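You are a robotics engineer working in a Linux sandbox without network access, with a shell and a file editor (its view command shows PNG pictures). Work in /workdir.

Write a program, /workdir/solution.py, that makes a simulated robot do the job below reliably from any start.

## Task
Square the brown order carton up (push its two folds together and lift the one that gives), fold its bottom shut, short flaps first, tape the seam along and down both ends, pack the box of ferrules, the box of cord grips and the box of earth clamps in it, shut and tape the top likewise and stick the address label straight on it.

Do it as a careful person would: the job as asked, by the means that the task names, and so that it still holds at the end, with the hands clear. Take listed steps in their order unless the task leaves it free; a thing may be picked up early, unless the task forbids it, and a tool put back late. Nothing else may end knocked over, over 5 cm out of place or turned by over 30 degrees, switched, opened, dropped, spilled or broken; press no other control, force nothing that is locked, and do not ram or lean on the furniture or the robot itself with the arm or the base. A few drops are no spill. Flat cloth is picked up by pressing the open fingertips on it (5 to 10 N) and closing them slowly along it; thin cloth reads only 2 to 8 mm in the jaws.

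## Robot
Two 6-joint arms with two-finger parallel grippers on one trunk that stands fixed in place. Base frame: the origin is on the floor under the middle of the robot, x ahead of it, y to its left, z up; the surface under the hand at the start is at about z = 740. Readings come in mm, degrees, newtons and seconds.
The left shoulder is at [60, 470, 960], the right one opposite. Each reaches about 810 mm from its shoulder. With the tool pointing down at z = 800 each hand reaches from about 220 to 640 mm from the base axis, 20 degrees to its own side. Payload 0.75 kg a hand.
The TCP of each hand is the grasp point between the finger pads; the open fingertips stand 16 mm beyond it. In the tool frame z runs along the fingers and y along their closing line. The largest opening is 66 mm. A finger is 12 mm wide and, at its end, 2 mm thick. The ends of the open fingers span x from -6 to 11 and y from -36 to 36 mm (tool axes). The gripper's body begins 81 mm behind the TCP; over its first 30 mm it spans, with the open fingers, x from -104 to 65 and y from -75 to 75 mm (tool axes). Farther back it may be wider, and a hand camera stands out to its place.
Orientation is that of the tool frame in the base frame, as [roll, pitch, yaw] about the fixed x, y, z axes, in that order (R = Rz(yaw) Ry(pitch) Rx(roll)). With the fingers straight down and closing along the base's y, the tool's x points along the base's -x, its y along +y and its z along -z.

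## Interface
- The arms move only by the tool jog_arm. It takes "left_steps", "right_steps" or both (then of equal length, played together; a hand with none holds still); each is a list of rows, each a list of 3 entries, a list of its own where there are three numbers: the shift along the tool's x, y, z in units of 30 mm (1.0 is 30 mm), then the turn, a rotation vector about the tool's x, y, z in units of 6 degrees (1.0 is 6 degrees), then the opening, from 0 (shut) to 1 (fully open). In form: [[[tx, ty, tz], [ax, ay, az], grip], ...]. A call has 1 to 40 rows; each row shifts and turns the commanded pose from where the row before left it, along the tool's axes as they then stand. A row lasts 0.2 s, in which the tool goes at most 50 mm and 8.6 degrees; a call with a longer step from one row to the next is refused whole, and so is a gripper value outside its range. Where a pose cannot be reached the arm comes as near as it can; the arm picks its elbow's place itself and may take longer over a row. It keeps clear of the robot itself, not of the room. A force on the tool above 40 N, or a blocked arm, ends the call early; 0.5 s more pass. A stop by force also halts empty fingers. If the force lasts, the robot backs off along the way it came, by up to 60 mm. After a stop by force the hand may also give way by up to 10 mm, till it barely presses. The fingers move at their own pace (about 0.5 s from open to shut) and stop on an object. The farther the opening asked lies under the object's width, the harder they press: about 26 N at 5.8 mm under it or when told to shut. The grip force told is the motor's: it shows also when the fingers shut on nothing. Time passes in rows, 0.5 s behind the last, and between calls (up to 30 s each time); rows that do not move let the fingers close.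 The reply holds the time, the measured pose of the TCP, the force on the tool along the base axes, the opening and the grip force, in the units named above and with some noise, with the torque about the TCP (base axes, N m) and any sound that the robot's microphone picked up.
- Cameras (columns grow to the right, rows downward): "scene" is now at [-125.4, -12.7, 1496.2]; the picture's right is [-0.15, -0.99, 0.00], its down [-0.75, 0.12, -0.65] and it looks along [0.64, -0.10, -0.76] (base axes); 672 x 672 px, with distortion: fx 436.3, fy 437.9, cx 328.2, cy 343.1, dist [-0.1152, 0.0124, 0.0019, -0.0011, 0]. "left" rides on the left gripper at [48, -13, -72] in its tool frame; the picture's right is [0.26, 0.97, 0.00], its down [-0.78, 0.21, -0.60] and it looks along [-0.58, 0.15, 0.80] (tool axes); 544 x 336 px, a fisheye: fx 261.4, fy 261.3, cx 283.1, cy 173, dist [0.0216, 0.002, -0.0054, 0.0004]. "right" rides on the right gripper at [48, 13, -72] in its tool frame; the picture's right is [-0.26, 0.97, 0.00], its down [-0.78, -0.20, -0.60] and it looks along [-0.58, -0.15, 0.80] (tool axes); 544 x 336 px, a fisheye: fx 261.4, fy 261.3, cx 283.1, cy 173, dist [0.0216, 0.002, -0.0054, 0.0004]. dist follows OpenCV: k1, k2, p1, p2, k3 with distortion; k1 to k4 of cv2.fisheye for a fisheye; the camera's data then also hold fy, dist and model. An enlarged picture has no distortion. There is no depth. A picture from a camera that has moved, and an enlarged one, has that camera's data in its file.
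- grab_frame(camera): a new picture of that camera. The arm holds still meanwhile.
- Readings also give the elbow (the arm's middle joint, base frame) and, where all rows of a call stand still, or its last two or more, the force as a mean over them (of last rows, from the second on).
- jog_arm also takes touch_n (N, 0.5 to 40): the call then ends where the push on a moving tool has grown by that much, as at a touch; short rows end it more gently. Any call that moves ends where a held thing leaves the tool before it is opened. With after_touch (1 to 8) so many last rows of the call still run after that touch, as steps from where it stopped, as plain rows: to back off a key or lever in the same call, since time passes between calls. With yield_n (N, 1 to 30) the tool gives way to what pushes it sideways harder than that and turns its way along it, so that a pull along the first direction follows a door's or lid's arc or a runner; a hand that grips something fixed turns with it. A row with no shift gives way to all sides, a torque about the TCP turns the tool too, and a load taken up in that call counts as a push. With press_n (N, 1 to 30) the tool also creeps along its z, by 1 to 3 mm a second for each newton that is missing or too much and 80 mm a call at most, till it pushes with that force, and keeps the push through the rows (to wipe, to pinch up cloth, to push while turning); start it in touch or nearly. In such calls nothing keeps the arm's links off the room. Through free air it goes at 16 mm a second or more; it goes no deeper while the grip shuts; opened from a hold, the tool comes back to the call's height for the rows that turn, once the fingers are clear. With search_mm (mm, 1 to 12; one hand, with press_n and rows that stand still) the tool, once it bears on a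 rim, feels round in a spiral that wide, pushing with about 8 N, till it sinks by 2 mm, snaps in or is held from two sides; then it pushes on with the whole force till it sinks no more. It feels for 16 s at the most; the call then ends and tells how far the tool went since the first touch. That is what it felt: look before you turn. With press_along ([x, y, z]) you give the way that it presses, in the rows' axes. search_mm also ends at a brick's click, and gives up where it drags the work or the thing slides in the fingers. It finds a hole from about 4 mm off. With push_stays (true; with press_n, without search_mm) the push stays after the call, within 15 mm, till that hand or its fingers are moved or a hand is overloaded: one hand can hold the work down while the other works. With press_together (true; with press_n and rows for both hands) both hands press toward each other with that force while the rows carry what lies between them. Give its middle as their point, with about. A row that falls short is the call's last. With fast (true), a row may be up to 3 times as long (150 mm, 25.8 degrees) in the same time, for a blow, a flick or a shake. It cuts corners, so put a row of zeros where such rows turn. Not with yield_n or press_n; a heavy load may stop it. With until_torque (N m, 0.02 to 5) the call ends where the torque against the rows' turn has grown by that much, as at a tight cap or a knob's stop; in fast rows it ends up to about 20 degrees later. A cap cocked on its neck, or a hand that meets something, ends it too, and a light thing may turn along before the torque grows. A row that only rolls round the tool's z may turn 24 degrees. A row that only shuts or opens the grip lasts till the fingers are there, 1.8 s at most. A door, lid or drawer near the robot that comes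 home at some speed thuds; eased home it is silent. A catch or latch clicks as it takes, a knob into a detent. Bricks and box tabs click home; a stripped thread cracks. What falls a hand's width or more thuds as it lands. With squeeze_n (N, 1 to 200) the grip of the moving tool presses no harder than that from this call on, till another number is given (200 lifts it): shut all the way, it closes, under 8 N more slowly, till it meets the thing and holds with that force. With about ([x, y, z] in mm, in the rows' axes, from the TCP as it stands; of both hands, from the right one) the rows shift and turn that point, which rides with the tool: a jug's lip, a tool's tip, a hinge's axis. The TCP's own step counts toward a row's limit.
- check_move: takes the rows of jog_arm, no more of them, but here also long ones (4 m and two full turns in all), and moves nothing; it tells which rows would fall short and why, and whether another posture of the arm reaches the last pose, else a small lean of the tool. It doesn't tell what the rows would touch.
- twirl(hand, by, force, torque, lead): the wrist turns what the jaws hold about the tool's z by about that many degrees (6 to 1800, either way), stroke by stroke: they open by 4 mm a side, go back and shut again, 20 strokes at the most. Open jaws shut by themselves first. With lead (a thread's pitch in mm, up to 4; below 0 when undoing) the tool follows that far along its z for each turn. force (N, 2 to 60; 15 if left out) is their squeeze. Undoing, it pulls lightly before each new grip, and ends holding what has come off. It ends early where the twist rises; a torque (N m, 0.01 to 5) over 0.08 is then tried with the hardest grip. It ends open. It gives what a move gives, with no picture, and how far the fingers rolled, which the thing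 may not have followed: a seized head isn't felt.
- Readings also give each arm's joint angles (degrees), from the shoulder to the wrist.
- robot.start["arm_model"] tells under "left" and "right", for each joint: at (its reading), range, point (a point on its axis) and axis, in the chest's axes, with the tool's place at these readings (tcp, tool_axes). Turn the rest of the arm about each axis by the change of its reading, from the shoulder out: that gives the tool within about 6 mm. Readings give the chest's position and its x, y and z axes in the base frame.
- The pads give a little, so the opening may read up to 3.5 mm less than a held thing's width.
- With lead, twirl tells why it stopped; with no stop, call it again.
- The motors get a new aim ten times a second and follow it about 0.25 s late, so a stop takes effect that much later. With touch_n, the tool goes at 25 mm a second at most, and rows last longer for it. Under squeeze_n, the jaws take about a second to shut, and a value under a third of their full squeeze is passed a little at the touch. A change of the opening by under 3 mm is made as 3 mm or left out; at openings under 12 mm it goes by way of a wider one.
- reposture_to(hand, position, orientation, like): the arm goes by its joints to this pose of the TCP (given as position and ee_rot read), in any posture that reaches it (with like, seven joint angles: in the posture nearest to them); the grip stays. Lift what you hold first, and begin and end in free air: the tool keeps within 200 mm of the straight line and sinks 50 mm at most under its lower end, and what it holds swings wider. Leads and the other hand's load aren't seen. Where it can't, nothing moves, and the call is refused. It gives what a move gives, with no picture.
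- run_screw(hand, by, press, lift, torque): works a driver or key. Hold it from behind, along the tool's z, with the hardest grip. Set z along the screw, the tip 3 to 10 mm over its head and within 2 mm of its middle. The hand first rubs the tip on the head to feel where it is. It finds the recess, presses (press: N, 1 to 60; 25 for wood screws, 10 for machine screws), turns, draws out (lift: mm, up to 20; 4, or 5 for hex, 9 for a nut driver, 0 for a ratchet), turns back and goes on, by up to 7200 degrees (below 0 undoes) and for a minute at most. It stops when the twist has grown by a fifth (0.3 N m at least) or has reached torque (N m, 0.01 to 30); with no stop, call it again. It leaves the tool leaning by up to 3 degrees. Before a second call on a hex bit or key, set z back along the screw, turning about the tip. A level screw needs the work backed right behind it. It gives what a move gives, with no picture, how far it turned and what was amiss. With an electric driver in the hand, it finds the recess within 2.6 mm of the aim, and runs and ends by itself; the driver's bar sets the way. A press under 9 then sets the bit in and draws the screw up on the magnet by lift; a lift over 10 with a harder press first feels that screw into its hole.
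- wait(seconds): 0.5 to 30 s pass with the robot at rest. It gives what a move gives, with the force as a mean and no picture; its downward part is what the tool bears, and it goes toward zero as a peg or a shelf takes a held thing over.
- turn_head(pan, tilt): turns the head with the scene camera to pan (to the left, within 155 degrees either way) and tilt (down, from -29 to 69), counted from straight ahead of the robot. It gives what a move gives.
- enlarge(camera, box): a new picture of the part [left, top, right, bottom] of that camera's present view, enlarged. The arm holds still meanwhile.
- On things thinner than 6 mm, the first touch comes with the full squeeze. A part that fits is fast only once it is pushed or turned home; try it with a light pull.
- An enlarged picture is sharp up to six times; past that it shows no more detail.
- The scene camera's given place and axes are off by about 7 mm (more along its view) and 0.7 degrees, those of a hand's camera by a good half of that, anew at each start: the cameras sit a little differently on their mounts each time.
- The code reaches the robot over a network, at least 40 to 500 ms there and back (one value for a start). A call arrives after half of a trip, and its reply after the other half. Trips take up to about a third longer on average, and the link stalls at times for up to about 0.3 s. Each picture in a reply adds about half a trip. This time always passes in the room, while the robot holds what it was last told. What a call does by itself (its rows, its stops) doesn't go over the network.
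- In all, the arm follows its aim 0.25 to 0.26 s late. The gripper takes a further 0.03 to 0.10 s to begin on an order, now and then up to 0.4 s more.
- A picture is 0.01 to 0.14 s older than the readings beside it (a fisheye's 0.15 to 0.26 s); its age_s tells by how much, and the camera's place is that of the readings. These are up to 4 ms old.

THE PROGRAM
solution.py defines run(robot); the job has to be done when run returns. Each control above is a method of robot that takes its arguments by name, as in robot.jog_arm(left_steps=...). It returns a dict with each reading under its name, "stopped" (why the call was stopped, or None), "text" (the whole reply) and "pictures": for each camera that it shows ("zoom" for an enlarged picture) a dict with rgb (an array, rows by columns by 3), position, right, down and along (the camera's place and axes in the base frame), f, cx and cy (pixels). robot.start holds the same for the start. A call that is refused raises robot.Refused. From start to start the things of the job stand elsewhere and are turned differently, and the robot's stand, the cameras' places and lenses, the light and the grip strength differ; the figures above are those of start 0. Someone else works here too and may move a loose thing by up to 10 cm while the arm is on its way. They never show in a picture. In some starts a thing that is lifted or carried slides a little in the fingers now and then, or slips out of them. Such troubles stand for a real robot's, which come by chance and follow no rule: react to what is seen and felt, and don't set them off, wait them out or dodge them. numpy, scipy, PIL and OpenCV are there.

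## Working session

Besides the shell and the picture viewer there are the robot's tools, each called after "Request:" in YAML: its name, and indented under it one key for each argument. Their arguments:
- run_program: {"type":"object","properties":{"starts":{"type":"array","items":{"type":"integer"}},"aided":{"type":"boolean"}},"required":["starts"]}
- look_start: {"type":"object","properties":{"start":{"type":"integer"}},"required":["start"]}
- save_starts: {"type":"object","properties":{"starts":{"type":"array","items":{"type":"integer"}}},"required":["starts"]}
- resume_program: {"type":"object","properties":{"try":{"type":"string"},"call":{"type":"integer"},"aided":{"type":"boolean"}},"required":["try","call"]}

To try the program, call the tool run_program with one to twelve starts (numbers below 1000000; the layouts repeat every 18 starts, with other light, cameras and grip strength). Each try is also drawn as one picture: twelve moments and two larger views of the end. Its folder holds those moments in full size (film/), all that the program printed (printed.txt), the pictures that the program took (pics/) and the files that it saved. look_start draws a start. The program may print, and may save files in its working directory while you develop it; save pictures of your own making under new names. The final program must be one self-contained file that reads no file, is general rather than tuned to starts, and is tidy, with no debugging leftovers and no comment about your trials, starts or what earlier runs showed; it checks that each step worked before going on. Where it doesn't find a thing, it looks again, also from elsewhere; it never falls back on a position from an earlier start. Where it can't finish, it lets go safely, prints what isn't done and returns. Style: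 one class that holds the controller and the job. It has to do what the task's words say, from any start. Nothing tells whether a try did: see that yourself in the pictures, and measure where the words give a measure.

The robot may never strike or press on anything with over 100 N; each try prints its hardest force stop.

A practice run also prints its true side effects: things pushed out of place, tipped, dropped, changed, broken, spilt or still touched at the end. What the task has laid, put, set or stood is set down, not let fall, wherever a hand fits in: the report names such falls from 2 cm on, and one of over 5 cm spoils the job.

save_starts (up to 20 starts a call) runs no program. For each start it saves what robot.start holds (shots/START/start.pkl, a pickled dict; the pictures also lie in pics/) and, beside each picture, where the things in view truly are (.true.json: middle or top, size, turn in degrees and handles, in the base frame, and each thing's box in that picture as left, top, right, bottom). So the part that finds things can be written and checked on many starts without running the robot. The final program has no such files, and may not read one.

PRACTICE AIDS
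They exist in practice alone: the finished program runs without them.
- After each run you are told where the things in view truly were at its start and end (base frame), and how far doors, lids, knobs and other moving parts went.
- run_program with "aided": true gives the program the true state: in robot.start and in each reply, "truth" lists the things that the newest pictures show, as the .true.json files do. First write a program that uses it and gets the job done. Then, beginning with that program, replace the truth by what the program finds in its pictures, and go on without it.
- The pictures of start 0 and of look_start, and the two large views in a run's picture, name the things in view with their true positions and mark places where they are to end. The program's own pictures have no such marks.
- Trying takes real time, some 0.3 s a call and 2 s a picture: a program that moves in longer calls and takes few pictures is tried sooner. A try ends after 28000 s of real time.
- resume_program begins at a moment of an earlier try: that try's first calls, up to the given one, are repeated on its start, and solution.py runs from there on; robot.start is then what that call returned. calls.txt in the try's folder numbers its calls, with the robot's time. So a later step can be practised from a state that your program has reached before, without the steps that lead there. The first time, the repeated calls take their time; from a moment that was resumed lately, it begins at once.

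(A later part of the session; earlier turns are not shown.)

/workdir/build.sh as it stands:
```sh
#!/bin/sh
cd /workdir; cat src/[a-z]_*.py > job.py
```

View /workdir/v/m.png

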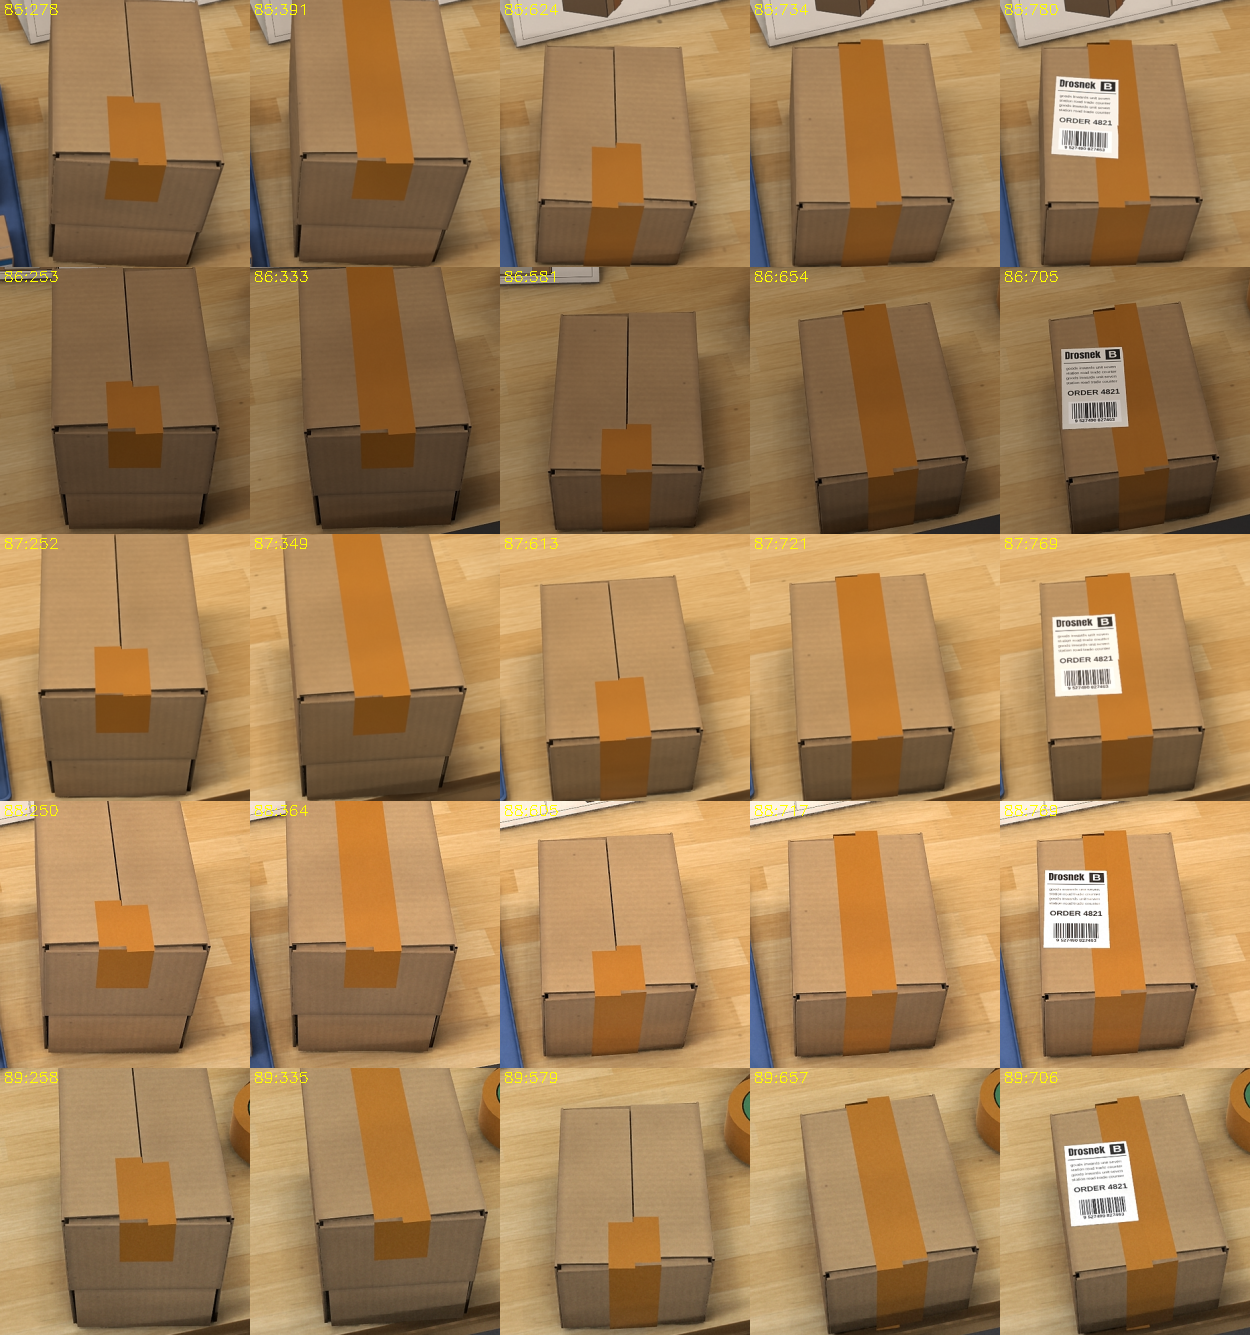

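```bash
cd /workdir; ./build.sh; cp job.py solution.py; cp -r src src_bak107; python3 -c "import solution; print('ok')"; python3 -m pyflakes solution.py 2>&1 | head; diff <(cat src_bak106/[a-z]_*.py) solution.py
```

```text
ok
python3.13: No module named pyflakes
19a20
> LABEL_SKEW = 2
1625a1627,1630
>         def poses(choice):
>             tip, axes, opening = self.box_grasp(name, box, *choice)
>             return [(tip - back * axes[:, 2] + up * Z, axes, opening) for back, up in ((0, 0), (26, 0), (48, 0), (70, 0), (0, 70))]
> 
1628,1629c1633
<         return self.best_posture(hand, ((choice, [self.box_grasp(name, box, *choice, back) for back in (0, 70)])
<                                         for choice in choices), ignore=(name,))
---
>         return self.best_posture(hand, ((choice, poses(choice)) for choice in choices), ignore=(name,))
1701c1705
<         for spare, spot, turn in itertools.product((11, 6), spots, (0, 15, -15, 30, -30, 45, -45, 60, -60, 90, -90)):
---
>         for spare, spot, turn in itertools.product((13, 8), spots, (0, 15, -15, 30, -30, 45, -45, 60, -60, 90, -90)):
1729c1733
<         if not self.can_pick(hand, name, box, 2):
---
>         if not self.can_pick(hand, name, box, 4):
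1817c1821
<             self.lay_label({'centre': top + 33 * left, 'yaw': self.carton['yaw']})
---
>             self.lay_label({'centre': top + 33 * left, 'yaw': self.carton['yaw'] + LABEL_SKEW})
```

Request:
run_program:
  starts: [96,91,93,95,99,101,102,94,100,105,97,90]

```text
start 96: the program ran to its end; ended at 1506 s after 677 calls; force stops 0; side effects: none; picture: runs/107_start96/film.png
truly, at the start (base frame, mm): box of ferrules middle [524.0, 105.0, 765.0], turned 97.0 degrees; brown order carton inside top [377.0, -98.0, 813.0], turned -91.0 degrees; box of cord grips middle [432.0, 98.0, 766.0], turned 90.0 degrees; box of earth clamps middle [340.0, 91.0, 764.0], turned 96.0 degrees; address label middle [454.0, 275.0, 815.0], turned -91.0 degrees; brown order carton left bottom flap middle [340.0, -67.0, 748.0], turned to 0.0 degrees (shut 90.0, open 0.0); brown order carton front bottom flap middle [336.0, -97.0, 742.0], turned to 0.0 degrees (shut 90.0, open 0.0); brown order carton left wall middle [428.0, -69.0, 748.0], turned to 2.0 degrees (shut 90.0, open 0.0); brown order carton back bottom flap middle [332.0, -236.0, 751.0], turned to 0.0 degrees (shut 90.0, open 0.0); brown order carton back wall middle [424.0, -239.0, 751.0], turned to 178.0 degrees (shut 90.0, open 0.0); brown order carton left top flap middle [515.0, -71.0, 748.0], turned to 0.0 degrees (shut 90.0, open 0.0); brown order carton front top flap middle [518.0, -101.0, 742.0], turned to 0.0 degrees (shut 90.0, open 0.0); order tray middle [432.0, 98.0, 745.0], turned 94.0 degrees; brown order carton back top flap middle [515.0, -241.0, 751.0], turned to 0.0 degrees (shut 90.0, open 0.0); carton leaflet middle [706.0, -35.0, 873.0], turned -90.0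 degrees; label feeder middle [487.0, 275.0, 777.0], turned -91.0 degrees
truly, at the end (base frame, mm): brown order carton middle [336.0, -72.0, 797.0], turned -6.0 degrees; box of ferrules middle [404.0, -170.0, 768.0], turned 87.0 degrees; brown order carton inside top [328.0, -143.0, 748.0], turned -6.0 degrees; box of cord grips middle [348.0, -158.0, 768.0], turned -94.0 degrees; box of earth clamps middle [286.0, -147.0, 767.0], turned -92.0 degrees; address label middle [336.0, -112.0, 855.0], turned -97.0 degrees; green tape gun middle [409.0, -471.0, 769.0], turned 8.0 degrees; brown order carton back top flap middle [331.0, -180.0, 853.0], turned to 89.4 degrees (shut 90.0, open 0.0); brown order carton back wall middle [327.0, -215.0, 797.0], turned to 92.7 degrees (shut 90.0, open 0.0); brown order carton right top flap middle [397.0, -152.0, 849.0], turned to 90.0 degrees (shut 90.0, open 0.0); brown order carton left top flap middle [266.0, -135.0, 849.0], turned to 90.0 degrees (shut 90.0, open 0.0); label feeder middle [487.0, 274.0, 777.0], turned -91.0 degrees; orange work t-shirt middle [573.0, 519.0, 780.0], its own corners (two of the hem, then the upper outer ends) [[451.0, 522.0, 742.0], [582.0, 531.0, 742.0], [475.0, 406.0, 749.0], [487.0, 583.0, 741.0]], the middle of its top edge [688.0, 493.0, 745.0], 14% lying open; brown order carton front top flap middle [332.0, -107.0, 853.0], turned to 90.3 degrees (shut 90.0, open 0.0); brown order carton right wall middle [433.0, -155.0, 797.0], turned to 87.3 degrees (shut 90.0, open 0.0); brown order carton left wall middle [230.0, -132.0, 797.0], turned to 87.3 degrees (shut 90.0, open 0.0)
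truly, parts that move: brown order carton left bottom flap turns from 90 (shut) to 0 (open) degrees: 0 at the start, 0 to 162.1 on the way, 89.7 at the end; brown order carton front bottom flap turns from 90 (shut) to 0 (open) degrees: 0 at the start, 0 to 90.5 on the way, 90 at the end; brown order carton left wall turns from 90 (shut) to 0 (open) degrees: 2 at the start, 2 to 135.1 on the way, 87.3 at the end; brown order carton back bottom flap turns from 90 (shut) to 0 (open) degrees: 0 at the start, -11.1 to 91 on the way, 90 at the end; brown order carton back wall turns from 90 (shut) to 0 (open) degrees: 178 at the start, 45 to 178 on the way, 92.7 at the end; brown order carton left top flap turns from 90 (shut) to 0 (open) degrees: 0 at the start, -1.5 to 150.4 on the way, 90 at the end; brown order carton front top flap turns from 90 (shut) to 0 (open) degrees: 0 at the start, -6.9 to 90.5 on the way, 90.3 at the end; brown order carton back top flap turns from 90 (shut) to 0 (open) degrees: 0 at the start, -1 to 90.4 on the way, 89.4 at the end
the right hand cannot reach [438.  97. 793.]
The carton is packed, taped and labelled.

start 91: the program ran to its end; ended at 1418 s after 644 calls; force stops 0; side effects: none; picture: runs/107_start91/film.png
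truly, at the start (base frame, mm): brown order carton middle [436.0, -50.0, 742.0], turned -93.0 degrees; box of ferrules middle [349.0, 165.0, 765.0], turned -87.0 degrees; brown order carton inside top [386.0, -48.0, 813.0], turned -93.0 degrees; box of cord grips middle [441.0, 165.0, 766.0], turned -94.0 degrees; box of earth clamps middle [533.0, 165.0, 764.0], turned -88.0 degrees; address label middle [519.0, 340.0, 815.0], turned -106.0 degrees; brown order carton left bottom flap middle [350.0, -16.0, 748.0], turned to 0.0 degrees (shut 90.0, open 0.0); brown order carton front bottom flap middle [345.0, -46.0, 742.0], turned to 0.0 degrees (shut 90.0, open 0.0); brown order carton back bottom flap middle [338.0, -186.0, 751.0], turned to 0.0 degrees (shut 90.0, open 0.0); brown order carton left wall middle [437.0, -20.0, 748.0], turned to 2.0 degrees (shut 90.0, open 0.0); brown order carton back wall middle [429.0, -190.0, 751.0], turned to 178.0 degrees (shut 90.0, open 0.0); brown order carton left top flap middle [525.0, -24.0, 748.0], turned to 0.0 degrees (shut 90.0, open 0.0); order tray middle [441.0, 165.0, 745.0], turned -90.0 degrees; brown order carton front top flap middle [527.0, -55.0, 742.0], turned to 0.0 degrees (shut 90.0, open 0.0); brown order carton back top flap middle [520.0, -194.0, 751.0], turned to 0.0 degrees (shut 90.0, open 0.0); label feeder middle [551.0, 331.0, 777.0], turned -106.0 degrees
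truly, at the end (base frame, mm): brown order carton middle [354.0, -78.0, 797.0], turned -8.0 degrees; box of ferrules middle [417.0, -152.0, 768.0], turned 84.0 degrees; brown order carton inside top [344.0, -149.0, 748.0], turned -8.0 degrees; box of cord grips middle [360.0, -137.0, 768.0], turned 83.0 degrees; box of earth clamps middle [295.0, -139.0, 767.0], turned 82.0 degrees; address label middle [346.0, -123.0, 855.0], turned -96.0 degrees; brown order carton back top flap middle [341.0, -186.0, 853.0], turned to 89.8 degrees (shut 90.0, open 0.0); green tape gun middle [458.0, -391.0, 769.0], turned 16.0 degrees; brown order carton back wall middle [336.0, -221.0, 797.0], turned to 91.2 degrees (shut 90.0, open 0.0); brown order carton right top flap middle [411.0, -160.0, 848.0], turned to 91.6 degrees (shut 90.0, open 0.0); brown order carton left top flap middle [280.0, -140.0, 847.0], turned to 92.8 degrees (shut 90.0, open 0.0); label feeder middle [551.0, 331.0, 777.0], turned -106.0 degrees; brown order carton front top flap middle [349.0, -114.0, 853.0], turned to 90.5 degrees (shut 90.0, open 0.0); brown order carton right wall middle [446.0, -164.0, 797.0], turned to 88.8 degrees (shut 90.0, open 0.0); brown order carton left wall middle [244.0, -136.0, 797.0], turned to 88.8 degrees (shut 90.0, open 0.0); brown order carton back bottom flap middle [341.0, -186.0, 742.0], turned to 90.0 degrees (shut 90.0, open 0.0)
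truly, parts that move: brown order carton left bottom flap turns from 90 (shut) to 0 (open) degrees: 0 at the start, 0 to 161.3 on the way, 89.7 at the end; brown order carton front bottom flap turns from 90 (shut) to 0 (open) degrees: 0 at the start, 0 to 90.7 on the way, 90 at the end; brown order carton back bottom flap turns from 90 (shut) to 0 (open) degrees: 0 at the start, -11.5 to 91.2 on the way, 90 at the end; brown order carton left wall turns from 90 (shut) to 0 (open) degrees: 2 at the start, 2 to 135 on the way, 88.8 at the end; brown order carton back wall turns from 90 (shut) to 0 (open) degrees: 178 at the start, 45 to 178 on the way, 91.2 at the end; brown order carton left top flap turns from 90 (shut) to 0 (open) degrees: 0 at the start, -2.2 to 150.4 on the way, 92.8 at the end; brown order carton front top flap turns from 90 (shut) to 0 (open) degrees: 0 at the start, -0.2 to 90.9 on the way, 90.5 at the end; brown order carton back top flap turns from 90 (shut) to 0 (open) degrees: 0 at the start, 0 to 90.6 on the way, 89.8 at the end
The carton is packed, taped and labelled.

start 93: the program ran to its end; ended at 1386 s after 671 calls; force stops 0; side effects: none; picture: runs/107_start93/film.png
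truly, at the start (base frame, mm): brown order carton middle [385.0, -100.0, 742.0], turned -75.0 degrees; box of ferrules middle [299.0, 115.0, 765.0], turned -87.0 degrees; brown order carton inside top [337.0, -113.0, 813.0], turned -75.0 degrees; box of cord grips middle [391.0, 115.0, 766.0], turned -94.0 degrees; box of earth clamps middle [483.0, 115.0, 764.0], turned -88.0 degrees; address label middle [470.0, 266.0, 815.0], turned -87.0 degrees; brown order carton back wall middle [421.0, -235.0, 751.0], turned to 178.0 degrees (shut 90.0, open 0.0); brown order carton left wall middle [377.0, -71.0, 748.0], turned to 2.0 degrees (shut 90.0, open 0.0); brown order carton back bottom flap middle [333.0, -259.0, 751.0], turned to 0.0 degrees (shut 90.0, open 0.0); brown order carton front bottom flap middle [297.0, -124.0, 742.0], turned to 0.0 degrees (shut 90.0, open 0.0); brown order carton left bottom flap middle [293.0, -93.0, 748.0], turned to 0.0 degrees (shut 90.0, open 0.0); brown order carton back top flap middle [510.0, -211.0, 751.0], turned to 0.0 degrees (shut 90.0, open 0.0); brown order carton front top flap middle [473.0, -76.0, 742.0], turned to 0.0 degrees (shut 90.0, open 0.0); brown order carton left top flap middle [462.0, -48.0, 748.0], turned to 0.0 degrees (shut 90.0, open 0.0); order tray middle [391.0, 115.0, 745.0], turned -90.0 degrees; carton leaflet middle [725.0, -32.0, 873.0], turned -86.0 degrees
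truly, at the end (base frame, mm): brown order carton middle [362.0, -79.0, 797.0], turned -7.0 degrees; box of ferrules middle [429.0, -148.0, 768.0], turned 85.0 degrees; brown order carton inside top [353.0, -150.0, 748.0], turned -7.0 degrees; box of cord grips middle [371.0, -134.0, 768.0], turned 85.0 degrees; box of earth clamps middle [309.0, -142.0, 767.0], turned 85.0 degrees; address label middle [359.0, -118.0, 855.0], turned -99.0 degrees; brown order carton back top flap middle [352.0, -186.0, 853.0], turned to 89.6 degrees (shut 90.0, open 0.0); brown order carton back wall middle [348.0, -222.0, 797.0], turned to 91.7 degrees (shut 90.0, open 0.0); green tape gun middle [511.0, -472.0, 769.0], turned 2.0 degrees; brown order carton left top flap middle [289.0, -141.0, 848.0], turned to 91.7 degrees (shut 90.0, open 0.0); brown order carton right top flap middle [420.0, -160.0, 849.0], turned to 90.8 degrees (shut 90.0, open 0.0); orange work t-shirt middle [573.0, 519.0, 780.0], its own corners (two of the hem, then the upper outer ends) [[451.0, 522.0, 742.0], [582.0, 531.0, 742.0], [475.0, 406.0, 749.0], [488.0, 583.0, 741.0]], the middle of its top edge [688.0, 493.0, 745.0], 14% lying open; label feeder middle [503.0, 268.0, 777.0], turned -87.0 degrees; brown order carton front top flap middle [357.0, -114.0, 853.0], turned to 90.4 degrees (shut 90.0, open 0.0); brown order carton left wall middle [254.0, -138.0, 797.0], turned to 88.3 degrees (shut 90.0, open 0.0); brown order carton back bottom flap middle [352.0, -186.0, 742.0], turned to 90.0 degrees (shut 90.0, open 0.0)
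truly, parts that move: brown order carton back wall turns from 90 (shut) to 0 (open) degrees: 178 at the start, 45 to 178 on the way, 91.7 at the end; brown order carton left wall turns from 90 (shut) to 0 (open) degrees: 2 at the start, 2 to 135 on the way, 88.3 at the end; brown order carton back bottom flap turns from 90 (shut) to 0 (open) degrees: 0 at the start, -11.5 to 91 on the way, 90 at the end; brown order carton front bottom flap turns from 90 (shut) to 0 (open) degrees: 0 at the start, 0 to 90.6 on the way, 90 at the end; brown order carton left bottom flap turns from 90 (shut) to 0 (open) degrees: 0 at the start, 0 to 159.2 on the way, 89.7 at the end; brown order carton back top flap turns from 90 (shut) to 0 (open) degrees: 0 at the start, -0.3 to 90.5 on the way, 89.6 at the end; brown order carton front top flap turns from 90 (shut) to 0 (open) degrees: 0 at the start, 0 to 90.8 on the way, 90.4 at the end; brown order carton left top flap turns from 90 (shut) to 0 (open) degrees: 0 at the start, -1.7 to 150.3 on the way, 91.7 at the end
The carton is packed, taped and labelled.

start 95: the program ran to its end; ended at 1399 s after 670 calls; force stops 0; side effects: none; picture: runs/107_start95/film.png
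truly, at the start (base frame, mm): box of ferrules middle [562.0, 168.0, 765.0], turned 92.0 degrees; brown order carton inside top [427.0, -36.0, 813.0], turned -110.0 degrees; box of cord grips middle [470.0, 170.0, 766.0], turned 85.0 degrees; box of earth clamps middle [378.0, 173.0, 764.0], turned 91.0 degrees; address label middle [459.0, 330.0, 815.0], turned -90.0 degrees; brown order carton back bottom flap middle [340.0, -154.0, 751.0], turned to 0.0 degrees (shut 90.0, open 0.0); label feeder middle [492.0, 330.0, 777.0], turned -90.0 degrees; order tray middle [470.0, 170.0, 745.0], turned 89.0 degrees; brown order carton front bottom flap middle [387.0, -22.0, 742.0], turned to 0.0 degrees (shut 90.0, open 0.0); brown order carton left bottom flap middle [401.0, 5.0, 748.0], turned to 0.0 degrees (shut 90.0, open 0.0); brown order carton back wall middle [426.0, -185.0, 751.0], turned to 178.0 degrees (shut 90.0, open 0.0); brown order carton left wall middle [483.0, -24.0, 748.0], turned to 2.0 degrees (shut 90.0, open 0.0); brown order carton back top flap middle [513.0, -215.0, 751.0], turned to 0.0 degrees (shut 90.0, open 0.0); brown order carton front top flap middle [559.0, -83.0, 742.0], turned to 0.0 degrees (shut 90.0, open 0.0); brown order carton left top flap middle [566.0, -54.0, 748.0], turned to 0.0 degrees (shut 90.0, open 0.0)
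truly, at the end (base frame, mm): brown order carton middle [335.0, -80.0, 797.0], turned -4.0 degrees; box of ferrules middle [404.0, -147.0, 768.0], turned -94.0 degrees; brown order carton inside top [329.0, -152.0, 748.0], turned -4.0 degrees; box of cord grips middle [347.0, -141.0, 768.0], turned -94.0 degrees; box of earth clamps middle [286.0, -141.0, 767.0], turned 86.0 degrees; address label middle [333.0, -116.0, 855.0], turned -96.0 degrees; green tape gun middle [447.0, -427.0, 769.0], turned 5.0 degrees; brown order carton back top flap middle [333.0, -188.0, 853.0], turned to 89.4 degrees (shut 90.0, open 0.0); brown order carton back wall middle [330.0, -224.0, 797.0], turned to 92.7 degrees (shut 90.0, open 0.0); label feeder middle [492.0, 330.0, 777.0], turned -90.0 degrees; brown order carton left top flap middle [267.0, -145.0, 849.0], turned to 90.0 degrees (shut 90.0, open 0.0); brown order carton right top flap middle [399.0, -158.0, 849.0], turned to 90.0 degrees (shut 90.0, open 0.0); orange work t-shirt middle [573.0, 569.0, 780.0], its own corners (two of the hem, then the upper outer ends) [[451.0, 572.0, 742.0], [582.0, 581.0, 742.0], [475.0, 456.0, 749.0], [488.0, 633.0, 741.0]], the middle of its top edge [688.0, 543.0, 745.0], 14% lying open; brown order carton front top flap middle [332.0, -116.0, 853.0], turned to 90.3 degrees (shut 90.0, open 0.0); brown order carton left wall middle [231.0, -144.0, 797.0], turned to 87.3 degrees (shut 90.0, open 0.0); brown order carton back bottom flap middle [333.0, -188.0, 742.0], turned to 90.0 degrees (shut 90.0, open 0.0)
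truly, parts that move: brown order carton back bottom flap turns from 90 (shut) to 0 (open) degrees: 0 at the start, -9.9 to 90.9 on the way, 90 at the end; brown order carton front bottom flap turns from 90 (shut) to 0 (open) degrees: 0 at the start, 0 to 90.5 on the way, 90 at the end; brown order carton left bottom flap turns from 90 (shut) to 0 (open) degrees: 0 at the start, 0 to 162.3 on the way, 89.7 at the end; brown order carton back wall turns from 90 (shut) to 0 (open) degrees: 178 at the start, 45 to 178 on the way, 92.7 at the end; brown order carton left wall turns from 90 (shut) to 0 (open) degrees: 2 at the start, 2 to 135 on the way, 87.3 at the end; brown order carton back top flap turns from 90 (shut) to 0 (open) degrees: 0 at the start, -1.9 to 90.3 on the way, 89.4 at the end; brown order carton front top flap turns from 90 (shut) to 0 (open) degrees: 0 at the start, 0 to 90.5 on the way, 90.3 at the end; brown order carton left top flap turns from 90 (shut) to 0 (open) degrees: 0 at the start, -2.9 to 150.2 on the way, 90 at the end
the box of cord grips was missed
a hand was stopped
The carton is packed, taped and labelled.

start 99: the program ran to its end; ended at 1401 s after 649 calls; force stops 0; side effects: none; picture: runs/107_start99/film.png
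truly, at the start (base frame, mm): brown order carton middle [414.0, -98.0, 742.0], turned -88.0 degrees; box of ferrules middle [299.0, 115.0, 765.0], turned -87.0 degrees; brown order carton inside top [365.0, -99.0, 813.0], turned -88.0 degrees; box of cord grips middle [391.0, 115.0, 766.0], turned -94.0 degrees; box of earth clamps middle [483.0, 115.0, 764.0], turned -88.0 degrees; address label middle [495.0, 262.0, 815.0], turned -91.0 degrees; brown order carton front bottom flap middle [323.0, -100.0, 742.0], turned to 0.0 degrees (shut 90.0, open 0.0); brown order carton left bottom flap middle [326.0, -70.0, 748.0], turned to 0.0 degrees (shut 90.0, open 0.0); brown order carton back bottom flap middle [327.0, -240.0, 751.0], turned to 0.0 degrees (shut 90.0, open 0.0); brown order carton left wall middle [413.0, -67.0, 748.0], turned to 2.0 degrees (shut 90.0, open 0.0); order tray middle [391.0, 115.0, 745.0], turned -90.0 degrees; brown order carton back wall middle [419.0, -237.0, 751.0], turned to 178.0 degrees (shut 90.0, open 0.0); label feeder middle [528.0, 262.0, 777.0], turned -91.0 degrees; brown order carton left top flap middle [501.0, -65.0, 748.0], turned to 0.0 degrees (shut 90.0, open 0.0); brown order carton front top flap middle [506.0, -95.0, 742.0], turned to 0.0 degrees (shut 90.0, open 0.0); brown order carton back top flap middle [510.0, -235.0, 751.0], turned to 0.0 degrees (shut 90.0, open 0.0)
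truly, at the end (base frame, mm): brown order carton middle [352.0, -73.0, 797.0], turned -7.0 degrees; box of ferrules middle [416.0, -144.0, 768.0], turned 82.0 degrees; brown order carton inside top [343.0, -144.0, 748.0], turned -7.0 degrees; box of cord grips middle [361.0, -130.0, 768.0], turned 83.0 degrees; box of earth clamps middle [299.0, -133.0, 767.0], turned 85.0 degrees; address label middle [351.0, -113.0, 855.0], turned -97.0 degrees; green tape gun middle [471.0, -469.0, 769.0], turned 13.0 degrees; brown order carton back top flap middle [345.0, -181.0, 853.0], turned to 89.5 degrees (shut 90.0, open 0.0); brown order carton back wall middle [341.0, -216.0, 797.0], turned to 92.7 degrees (shut 90.0, open 0.0); brown order carton right top flap middle [412.0, -154.0, 849.0], turned to 90.0 degrees (shut 90.0, open 0.0); brown order carton left top flap middle [281.0, -135.0, 849.0], turned to 90.0 degrees (shut 90.0, open 0.0); orange work t-shirt middle [573.0, 519.0, 780.0], its own corners (two of the hem, then the upper outer ends) [[451.0, 522.0, 742.0], [582.0, 531.0, 742.0], [475.0, 406.0, 749.0], [488.0, 583.0, 741.0]], the middle of its top edge [688.0, 493.0, 745.0], 14% lying open; brown order carton front top flap middle [348.0, -108.0, 853.0], turned to 90.3 degrees (shut 90.0, open 0.0); label feeder middle [528.0, 262.0, 777.0], turned -91.0 degrees; brown order carton left wall middle [246.0, -132.0, 797.0], turned to 87.3 degrees (shut 90.0, open 0.0); brown order carton right wall middle [448.0, -157.0, 797.0], turned to 87.3 degrees (shut 90.0, open 0.0)
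truly, parts that move: brown order carton front bottom flap turns from 90 (shut) to 0 (open) degrees: 0 at the start, 0 to 90.5 on the way, 90 at the end; brown order carton left bottom flap turns from 90 (shut) to 0 (open) degrees: 0 at the start, 0 to 161.1 on the way, 89.7 at the end; brown order carton back bottom flap turns from 90 (shut) to 0 (open) degrees: 0 at the start, -9.9 to 90.8 on the way, 90 at the end; brown order carton left wall turns from 90 (shut) to 0 (open) degrees: 2 at the start, 2 to 135 on the way, 87.3 at the end; brown order carton back wall turns from 90 (shut) to 0 (open) degrees: 178 at the start, 45 to 178 on the way, 92.7 at the end; brown order carton left top flap turns from 90 (shut) to 0 (open) degrees: 0 at the start, -2.7 to 150.2 on the way, 90 at the end; brown order carton front top flap turns from 90 (shut) to 0 (open) degrees: 0 at the start, 0 to 90.5 on the way, 90.3 at the end; brown order carton back top flap turns from 90 (shut) to 0 (open) degrees: 0 at the start, -1.7 to 90.4 on the way, 89.5 at the end
The carton is packed, taped and labelled.

start 101: the program ran to its end; ended at 1523 s after 692 calls; force stops 0; side effects: none; picture: runs/107_start101/film.png
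truly, at the start (base frame, mm): brown order carton middle [381.0, -2.0, 742.0], turned -110.0 degrees; box of ferrules middle [299.0, 215.0, 765.0], turned -87.0 degrees; brown order carton inside top [335.0, 15.0, 813.0], turned -110.0 degrees; box of cord grips middle [391.0, 215.0, 766.0], turned -94.0 degrees; box of earth clamps middle [483.0, 215.0, 764.0], turned -88.0 degrees; address label middle [508.0, 385.0, 815.0], turned -93.0 degrees; label feeder middle [541.0, 383.0, 777.0], turned -93.0 degrees; brown order carton back bottom flap middle [247.0, -101.0, 751.0], turned to 0.0 degrees (shut 90.0, open 0.0); brown order carton front bottom flap middle [296.0, 30.0, 742.0], turned to 0.0 degrees (shut 90.0, open 0.0); brown order carton back wall middle [333.0, -133.0, 751.0], turned to 178.0 degrees (shut 90.0, open 0.0); brown order carton left bottom flap middle [310.0, 57.0, 748.0], turned to 0.0 degrees (shut 90.0, open 0.0); brown order carton left wall middle [392.0, 26.0, 748.0], turned to 2.0 degrees (shut 90.0, open 0.0); order tray middle [391.0, 215.0, 745.0], turned -90.0 degrees; brown order carton back top flap middle [418.0, -165.0, 751.0], turned to 0.0 degrees (shut 90.0, open 0.0); brown order carton left top flap middle [474.0, -4.0, 748.0], turned to 0.0 degrees (shut 90.0, open 0.0); brown order carton front top flap middle [467.0, -34.0, 742.0], turned to 0.0 degrees (shut 90.0, open 0.0)
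truly, at the end (base frame, mm): brown order carton middle [363.0, -67.0, 797.0], turned -6.0 degrees; box of ferrules middle [431.0, -137.0, 768.0], turned -92.0 degrees; brown order carton inside top [356.0, -138.0, 748.0], turned -6.0 degrees; box of cord grips middle [374.0, -122.0, 768.0], turned 87.0 degrees; box of earth clamps middle [313.0, -130.0, 767.0], turned -93.0 degrees; address label middle [361.0, -108.0, 855.0], turned -95.0 degrees; green tape gun middle [419.0, -374.0, 769.0], turned 4.0 degrees; brown order carton back top flap middle [358.0, -175.0, 853.0], turned to 89.6 degrees (shut 90.0, open 0.0); brown order carton back wall middle [355.0, -210.0, 797.0], turned to 92.7 degrees (shut 90.0, open 0.0); label feeder middle [541.0, 383.0, 777.0], turned -93.0 degrees; brown order carton left top flap middle [293.0, -130.0, 849.0], turned to 90.0 degrees (shut 90.0, open 0.0); brown order carton right top flap middle [425.0, -147.0, 849.0], turned to 90.0 degrees (shut 90.0, open 0.0); brown order carton front top flap middle [359.0, -102.0, 853.0], turned to 90.3 degrees (shut 90.0, open 0.0); orange work t-shirt middle [572.0, 619.0, 780.0], its own corners (two of the hem, then the upper outer ends) [[451.0, 622.0, 742.0], [582.0, 631.0, 742.0], [475.0, 506.0, 749.0], [487.0, 683.0, 741.0]], the middle of its top edge [688.0, 593.0, 745.0], 14% lying open; order tray middle [391.0, 215.0, 745.0], turned -90.0 degrees; brown order carton left wall middle [257.0, -128.0, 797.0], turned to 87.3 degrees (shut 90.0, open 0.0)
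truly, parts that move: brown order carton back bottom flap turns from 90 (shut) to 0 (open) degrees: 0 at the start, -10.2 to 90.9 on the way, 90 at the end; brown order carton front bottom flap turns from 90 (shut) to 0 (open) degrees: 0 at the start, -1.3 to 90.5 on the way, 90 at the end; brown order carton back wall turns from 90 (shut) to 0 (open) degrees: 178 at the start, 45 to 178 on the way, 92.7 at the end; brown order carton left bottom flap turns from 90 (shut) to 0 (open) degrees: 0 at the start, 0 to 161.5 on the way, 89.7 at the end; brown order carton left wall turns from 90 (shut) to 0 (open) degrees: 2 at the start, 2 to 135 on the way, 87.3 at the end; brown order carton back top flap turns from 90 (shut) to 0 (open) degrees: 0 at the start, -1.8 to 90.4 on the way, 89.6 at the end; brown order carton left top flap turns from 90 (shut) to 0 (open) degrees: 0 at the start, -1 to 150.1 on the way, 90 at the end; brown order carton front top flap turns from 90 (shut) to 0 (open) degrees: 0 at the start, 0 to 90.4 on the way, 90.3 at the end
The carton is packed, taped and labelled.

start 102: the program ran to its end; ended at 1600 s after 702 calls; force stops 0; side effects: none; picture: runs/107_start102/film.png
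truly, at the start (base frame, mm): brown order carton middle [454.0, -141.0, 742.0], turned -79.0 degrees; box of ferrules middle [346.0, 65.0, 765.0], turned -87.0 degrees; brown order carton inside top [405.0, -150.0, 813.0], turned -79.0 degrees; box of cord grips middle [438.0, 64.0, 766.0], turned -94.0 degrees; box of earth clamps middle [530.0, 64.0, 764.0], turned -88.0 degrees; address label middle [511.0, 224.0, 815.0], turned -59.0 degrees; brown order carton back bottom flap middle [390.0, -295.0, 751.0], turned to 0.0 degrees (shut 90.0, open 0.0); brown order carton back wall middle [480.0, -278.0, 751.0], turned to 178.0 degrees (shut 90.0, open 0.0); brown order carton front bottom flap middle [364.0, -157.0, 742.0], turned to 0.0 degrees (shut 90.0, open 0.0); brown order carton left bottom flap middle [362.0, -127.0, 748.0], turned to 0.0 degrees (shut 90.0, open 0.0); brown order carton left wall middle [448.0, -111.0, 748.0], turned to 2.0 degrees (shut 90.0, open 0.0); brown order carton back top flap middle [569.0, -262.0, 751.0], turned to 0.0 degrees (shut 90.0, open 0.0); brown order carton front top flap middle [544.0, -124.0, 742.0], turned to 0.0 degrees (shut 90.0, open 0.0); brown order carton left top flap middle [534.0, -95.0, 748.0], turned to 0.0 degrees (shut 90.0, open 0.0); green tape gun middle [473.0, -473.0, 769.0], turned 8.0 degrees; order tray middle [438.0, 64.0, 745.0], turned -90.0 degrees
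truly, at the end (base frame, mm): brown order carton middle [348.0, -85.0, 797.0], turned -5.0 degrees; box of ferrules middle [417.0, -180.0, 768.0], turned 88.0 degrees; brown order carton inside top [342.0, -156.0, 748.0], turned -5.0 degrees; box of cord grips middle [358.0, -179.0, 768.0], turned 86.0 degrees; box of earth clamps middle [300.0, -164.0, 767.0], turned -94.0 degrees; address label middle [348.0, -123.0, 855.0], turned -94.0 degrees; green tape gun middle [468.0, -470.0, 769.0], turned 8.0 degrees; brown order carton back top flap middle [345.0, -193.0, 853.0], turned to 89.4 degrees (shut 90.0, open 0.0); brown order carton back wall middle [342.0, -228.0, 797.0], turned to 92.7 degrees (shut 90.0, open 0.0); brown order carton left top flap middle [279.0, -149.0, 849.0], turned to 90.0 degrees (shut 90.0, open 0.0); brown order carton right top flap middle [411.0, -164.0, 849.0], turned to 90.0 degrees (shut 90.0, open 0.0); brown order carton front top flap middle [345.0, -120.0, 853.0], turned to 90.3 degrees (shut 90.0, open 0.0); brown order carton left wall middle [243.0, -148.0, 797.0], turned to 87.3 degrees (shut 90.0, open 0.0); brown order carton back bottom flap middle [345.0, -193.0, 742.0], turned to 90.0 degrees (shut 90.0, open 0.0); brown order carton right wall middle [446.0, -166.0, 797.0], turned to 87.3 degrees (shut 90.0, open 0.0); orange work t-shirt middle [623.0, 469.0, 780.0], its own corners (two of the hem, then the upper outer ends) [[501.0, 472.0, 742.0], [632.0, 481.0, 742.0], [525.0, 356.0, 749.0], [538.0, 533.0, 741.0]], the middle of its top edge [738.0, 443.0, 745.0], 14% lying open
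truly, parts that move: brown order carton back bottom flap turns from 90 (shut) to 0 (open) degrees: 0 at the start, -11.2 to 90.9 on the way, 90 at the end; brown order carton back wall turns from 90 (shut) to 0 (open) degrees: 178 at the start, 45 to 178 on the way, 92.7 at the end; brown order carton front bottom flap turns from 90 (shut) to 0 (open) degrees: 0 at the start, 0 to 90.5 on the way, 90 at the end; brown order carton left bottom flap turns from 90 (shut) to 0 (open) degrees: 0 at the start, 0 to 162 on the way, 89.7 at the end; brown order carton left wall turns from 90 (shut) to 0 (open) degrees: 2 at the start, 2 to 135 on the way, 87.3 at the end; brown order carton back top flap turns from 90 (shut) to 0 (open) degrees: 0 at the start, -0.8 to 90.4 on the way, 89.4 at the end; brown order carton front top flap turns from 90 (shut) to 0 (open) degrees: 0 at the start, -8.4 to 90.5 on the way, 90.3 at the end; brown order carton left top flap turns from 90 (shut) to 0 (open) degrees: 0 at the start, -0.1 to 150.5 on the way, 90 at the end
The carton is packed, taped and labelled.

start 94: the program ran to its end; ended at 831 s after 385 calls; force stops 0; side effects: oc carton front top is still touched; picture: runs/107_start94/film.png
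truly, at the start (base frame, mm): box of ferrules middle [399.0, 15.0, 765.0], turned -87.0 degrees; brown order carton inside top [464.0, -185.0, 813.0], turned -88.0 degrees; box of cord grips middle [491.0, 15.0, 766.0], turned -94.0 degrees; box of earth clamps middle [583.0, 15.0, 764.0], turned -88.0 degrees; address label middle [609.0, 163.0, 815.0], turned -86.0 degrees; brown order carton left bottom flap middle [425.0, -156.0, 748.0], turned to 0.0 degrees (shut 90.0, open 0.0); brown order carton front bottom flap middle [422.0, -186.0, 742.0], turned to 0.0 degrees (shut 90.0, open 0.0); order tray middle [491.0, 15.0, 745.0], turned -90.0 degrees; brown order carton back bottom flap middle [426.0, -326.0, 751.0], turned to 0.0 degrees (shut 90.0, open 0.0); brown order carton left wall middle [512.0, -153.0, 748.0], turned to 2.0 degrees (shut 90.0, open 0.0); label feeder middle [642.0, 166.0, 777.0], turned -86.0 degrees; brown order carton back wall middle [517.0, -323.0, 751.0], turned to 178.0 degrees (shut 90.0, open 0.0); brown order carton left top flap middle [600.0, -151.0, 748.0], turned to 0.0 degrees (shut 90.0, open 0.0); brown order carton front top flap middle [604.0, -181.0, 742.0], turned to 0.0 degrees (shut 90.0, open 0.0)
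truly, at the end (base frame, mm): brown order carton middle [302.0, -328.0, 849.0], turned 9.0 degrees; box of ferrules middle [399.0, 15.0, 765.0], turned -87.0 degrees; brown order carton inside top [348.0, -257.0, 868.0], turned 9.0 degrees; box of cord grips middle [491.0, 15.0, 766.0], turned -94.0 degrees; box of earth clamps middle [583.0, 15.0, 764.0], turned -88.0 degrees; address label middle [609.0, 163.0, 815.0], turned -86.0 degrees; brown order carton left wall middle [271.0, -261.0, 946.0], turned to 87.2 degrees (shut 90.0, open 0.0); brown order carton left bottom flap middle [329.0, -261.0, 928.0], turned to 94.0 degrees (shut 90.0, open 0.0); brown order carton front bottom flap middle [355.0, -293.0, 868.0], turned to 89.6 degrees (shut 90.0, open 0.0); brown order carton left top flap middle [188.0, -260.0, 919.0], turned to 0.1 degrees (shut 90.0, open 0.0); brown order carton front top flap middle [215.0, -327.0, 821.0], turned to 0.6 degrees (shut 90.0, open 0.0); brown order carton back bottom flap middle [356.0, -220.0, 865.0], turned to 89.5 degrees (shut 90.0, open 0.0); brown order carton back wall middle [303.0, -184.0, 850.0], turned to 92.8 degrees (shut 90.0, open 0.0); brown order carton right wall middle [334.0, -251.0, 753.0], turned to 87.2 degrees (shut 90.0, open 0.0); brown order carton back top flap middle [216.0, -184.0, 821.0], turned to 0.2 degrees (shut 90.0, open 0.0); brown order carton right top flap middle [251.0, -251.0, 725.0], turned to -0.0 degrees (shut 90.0, open 0.0)
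truly, parts that move: brown order carton left bottom flap turns from 90 (shut) to 0 (open) degrees: 0 at the start, 0 to 162.1 on the way, 94 at the end; brown order carton front bottom flap turns from 90 (shut) to 0 (open) degrees: 0 at the start, 0 to 90.5 on the way, 89.6 at the end; brown order carton back bottom flap turns from 90 (shut) to 0 (open) degrees: 0 at the start, -10.9 to 90.9 on the way, 89.5 at the end; brown order carton left wall turns from 90 (shut) to 0 (open) degrees: 2 at the start, 2 to 135 on the way, 87.2 at the end; brown order carton back wall turns from 90 (shut) to 0 (open) degrees: 178 at the start, 45 to 178 on the way, 92.8 at the end; brown order carton left top flap turns from 90 (shut) to 0 (open) degrees: 0 at the start, 0 to 0.1 on the way, 0.1 at the end; brown order carton front top flap turns from 90 (shut) to 0 (open) degrees: 0 at the start, 0 to 8 on the way, 0.6 at the end; brown order carton right bottom flap turns from 90 (shut) to 0 (open) degrees: -0 at the start, -0 to 164.7 on the way, 95 at the end
a hand was stopped on its way
a hand was stopped on its way
a hand was stopped on its way
Not done: turning it over, packing the ferrules, packing the cord grips, packing the earth clamps, folding its top, taping one end of its top, turning it round, taping the other end of its top, sticking the label on

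start 100: the program ran to its end; ended at 1447 s after 685 calls; force stops 0; side effects: none; picture: runs/107_start100/film.png
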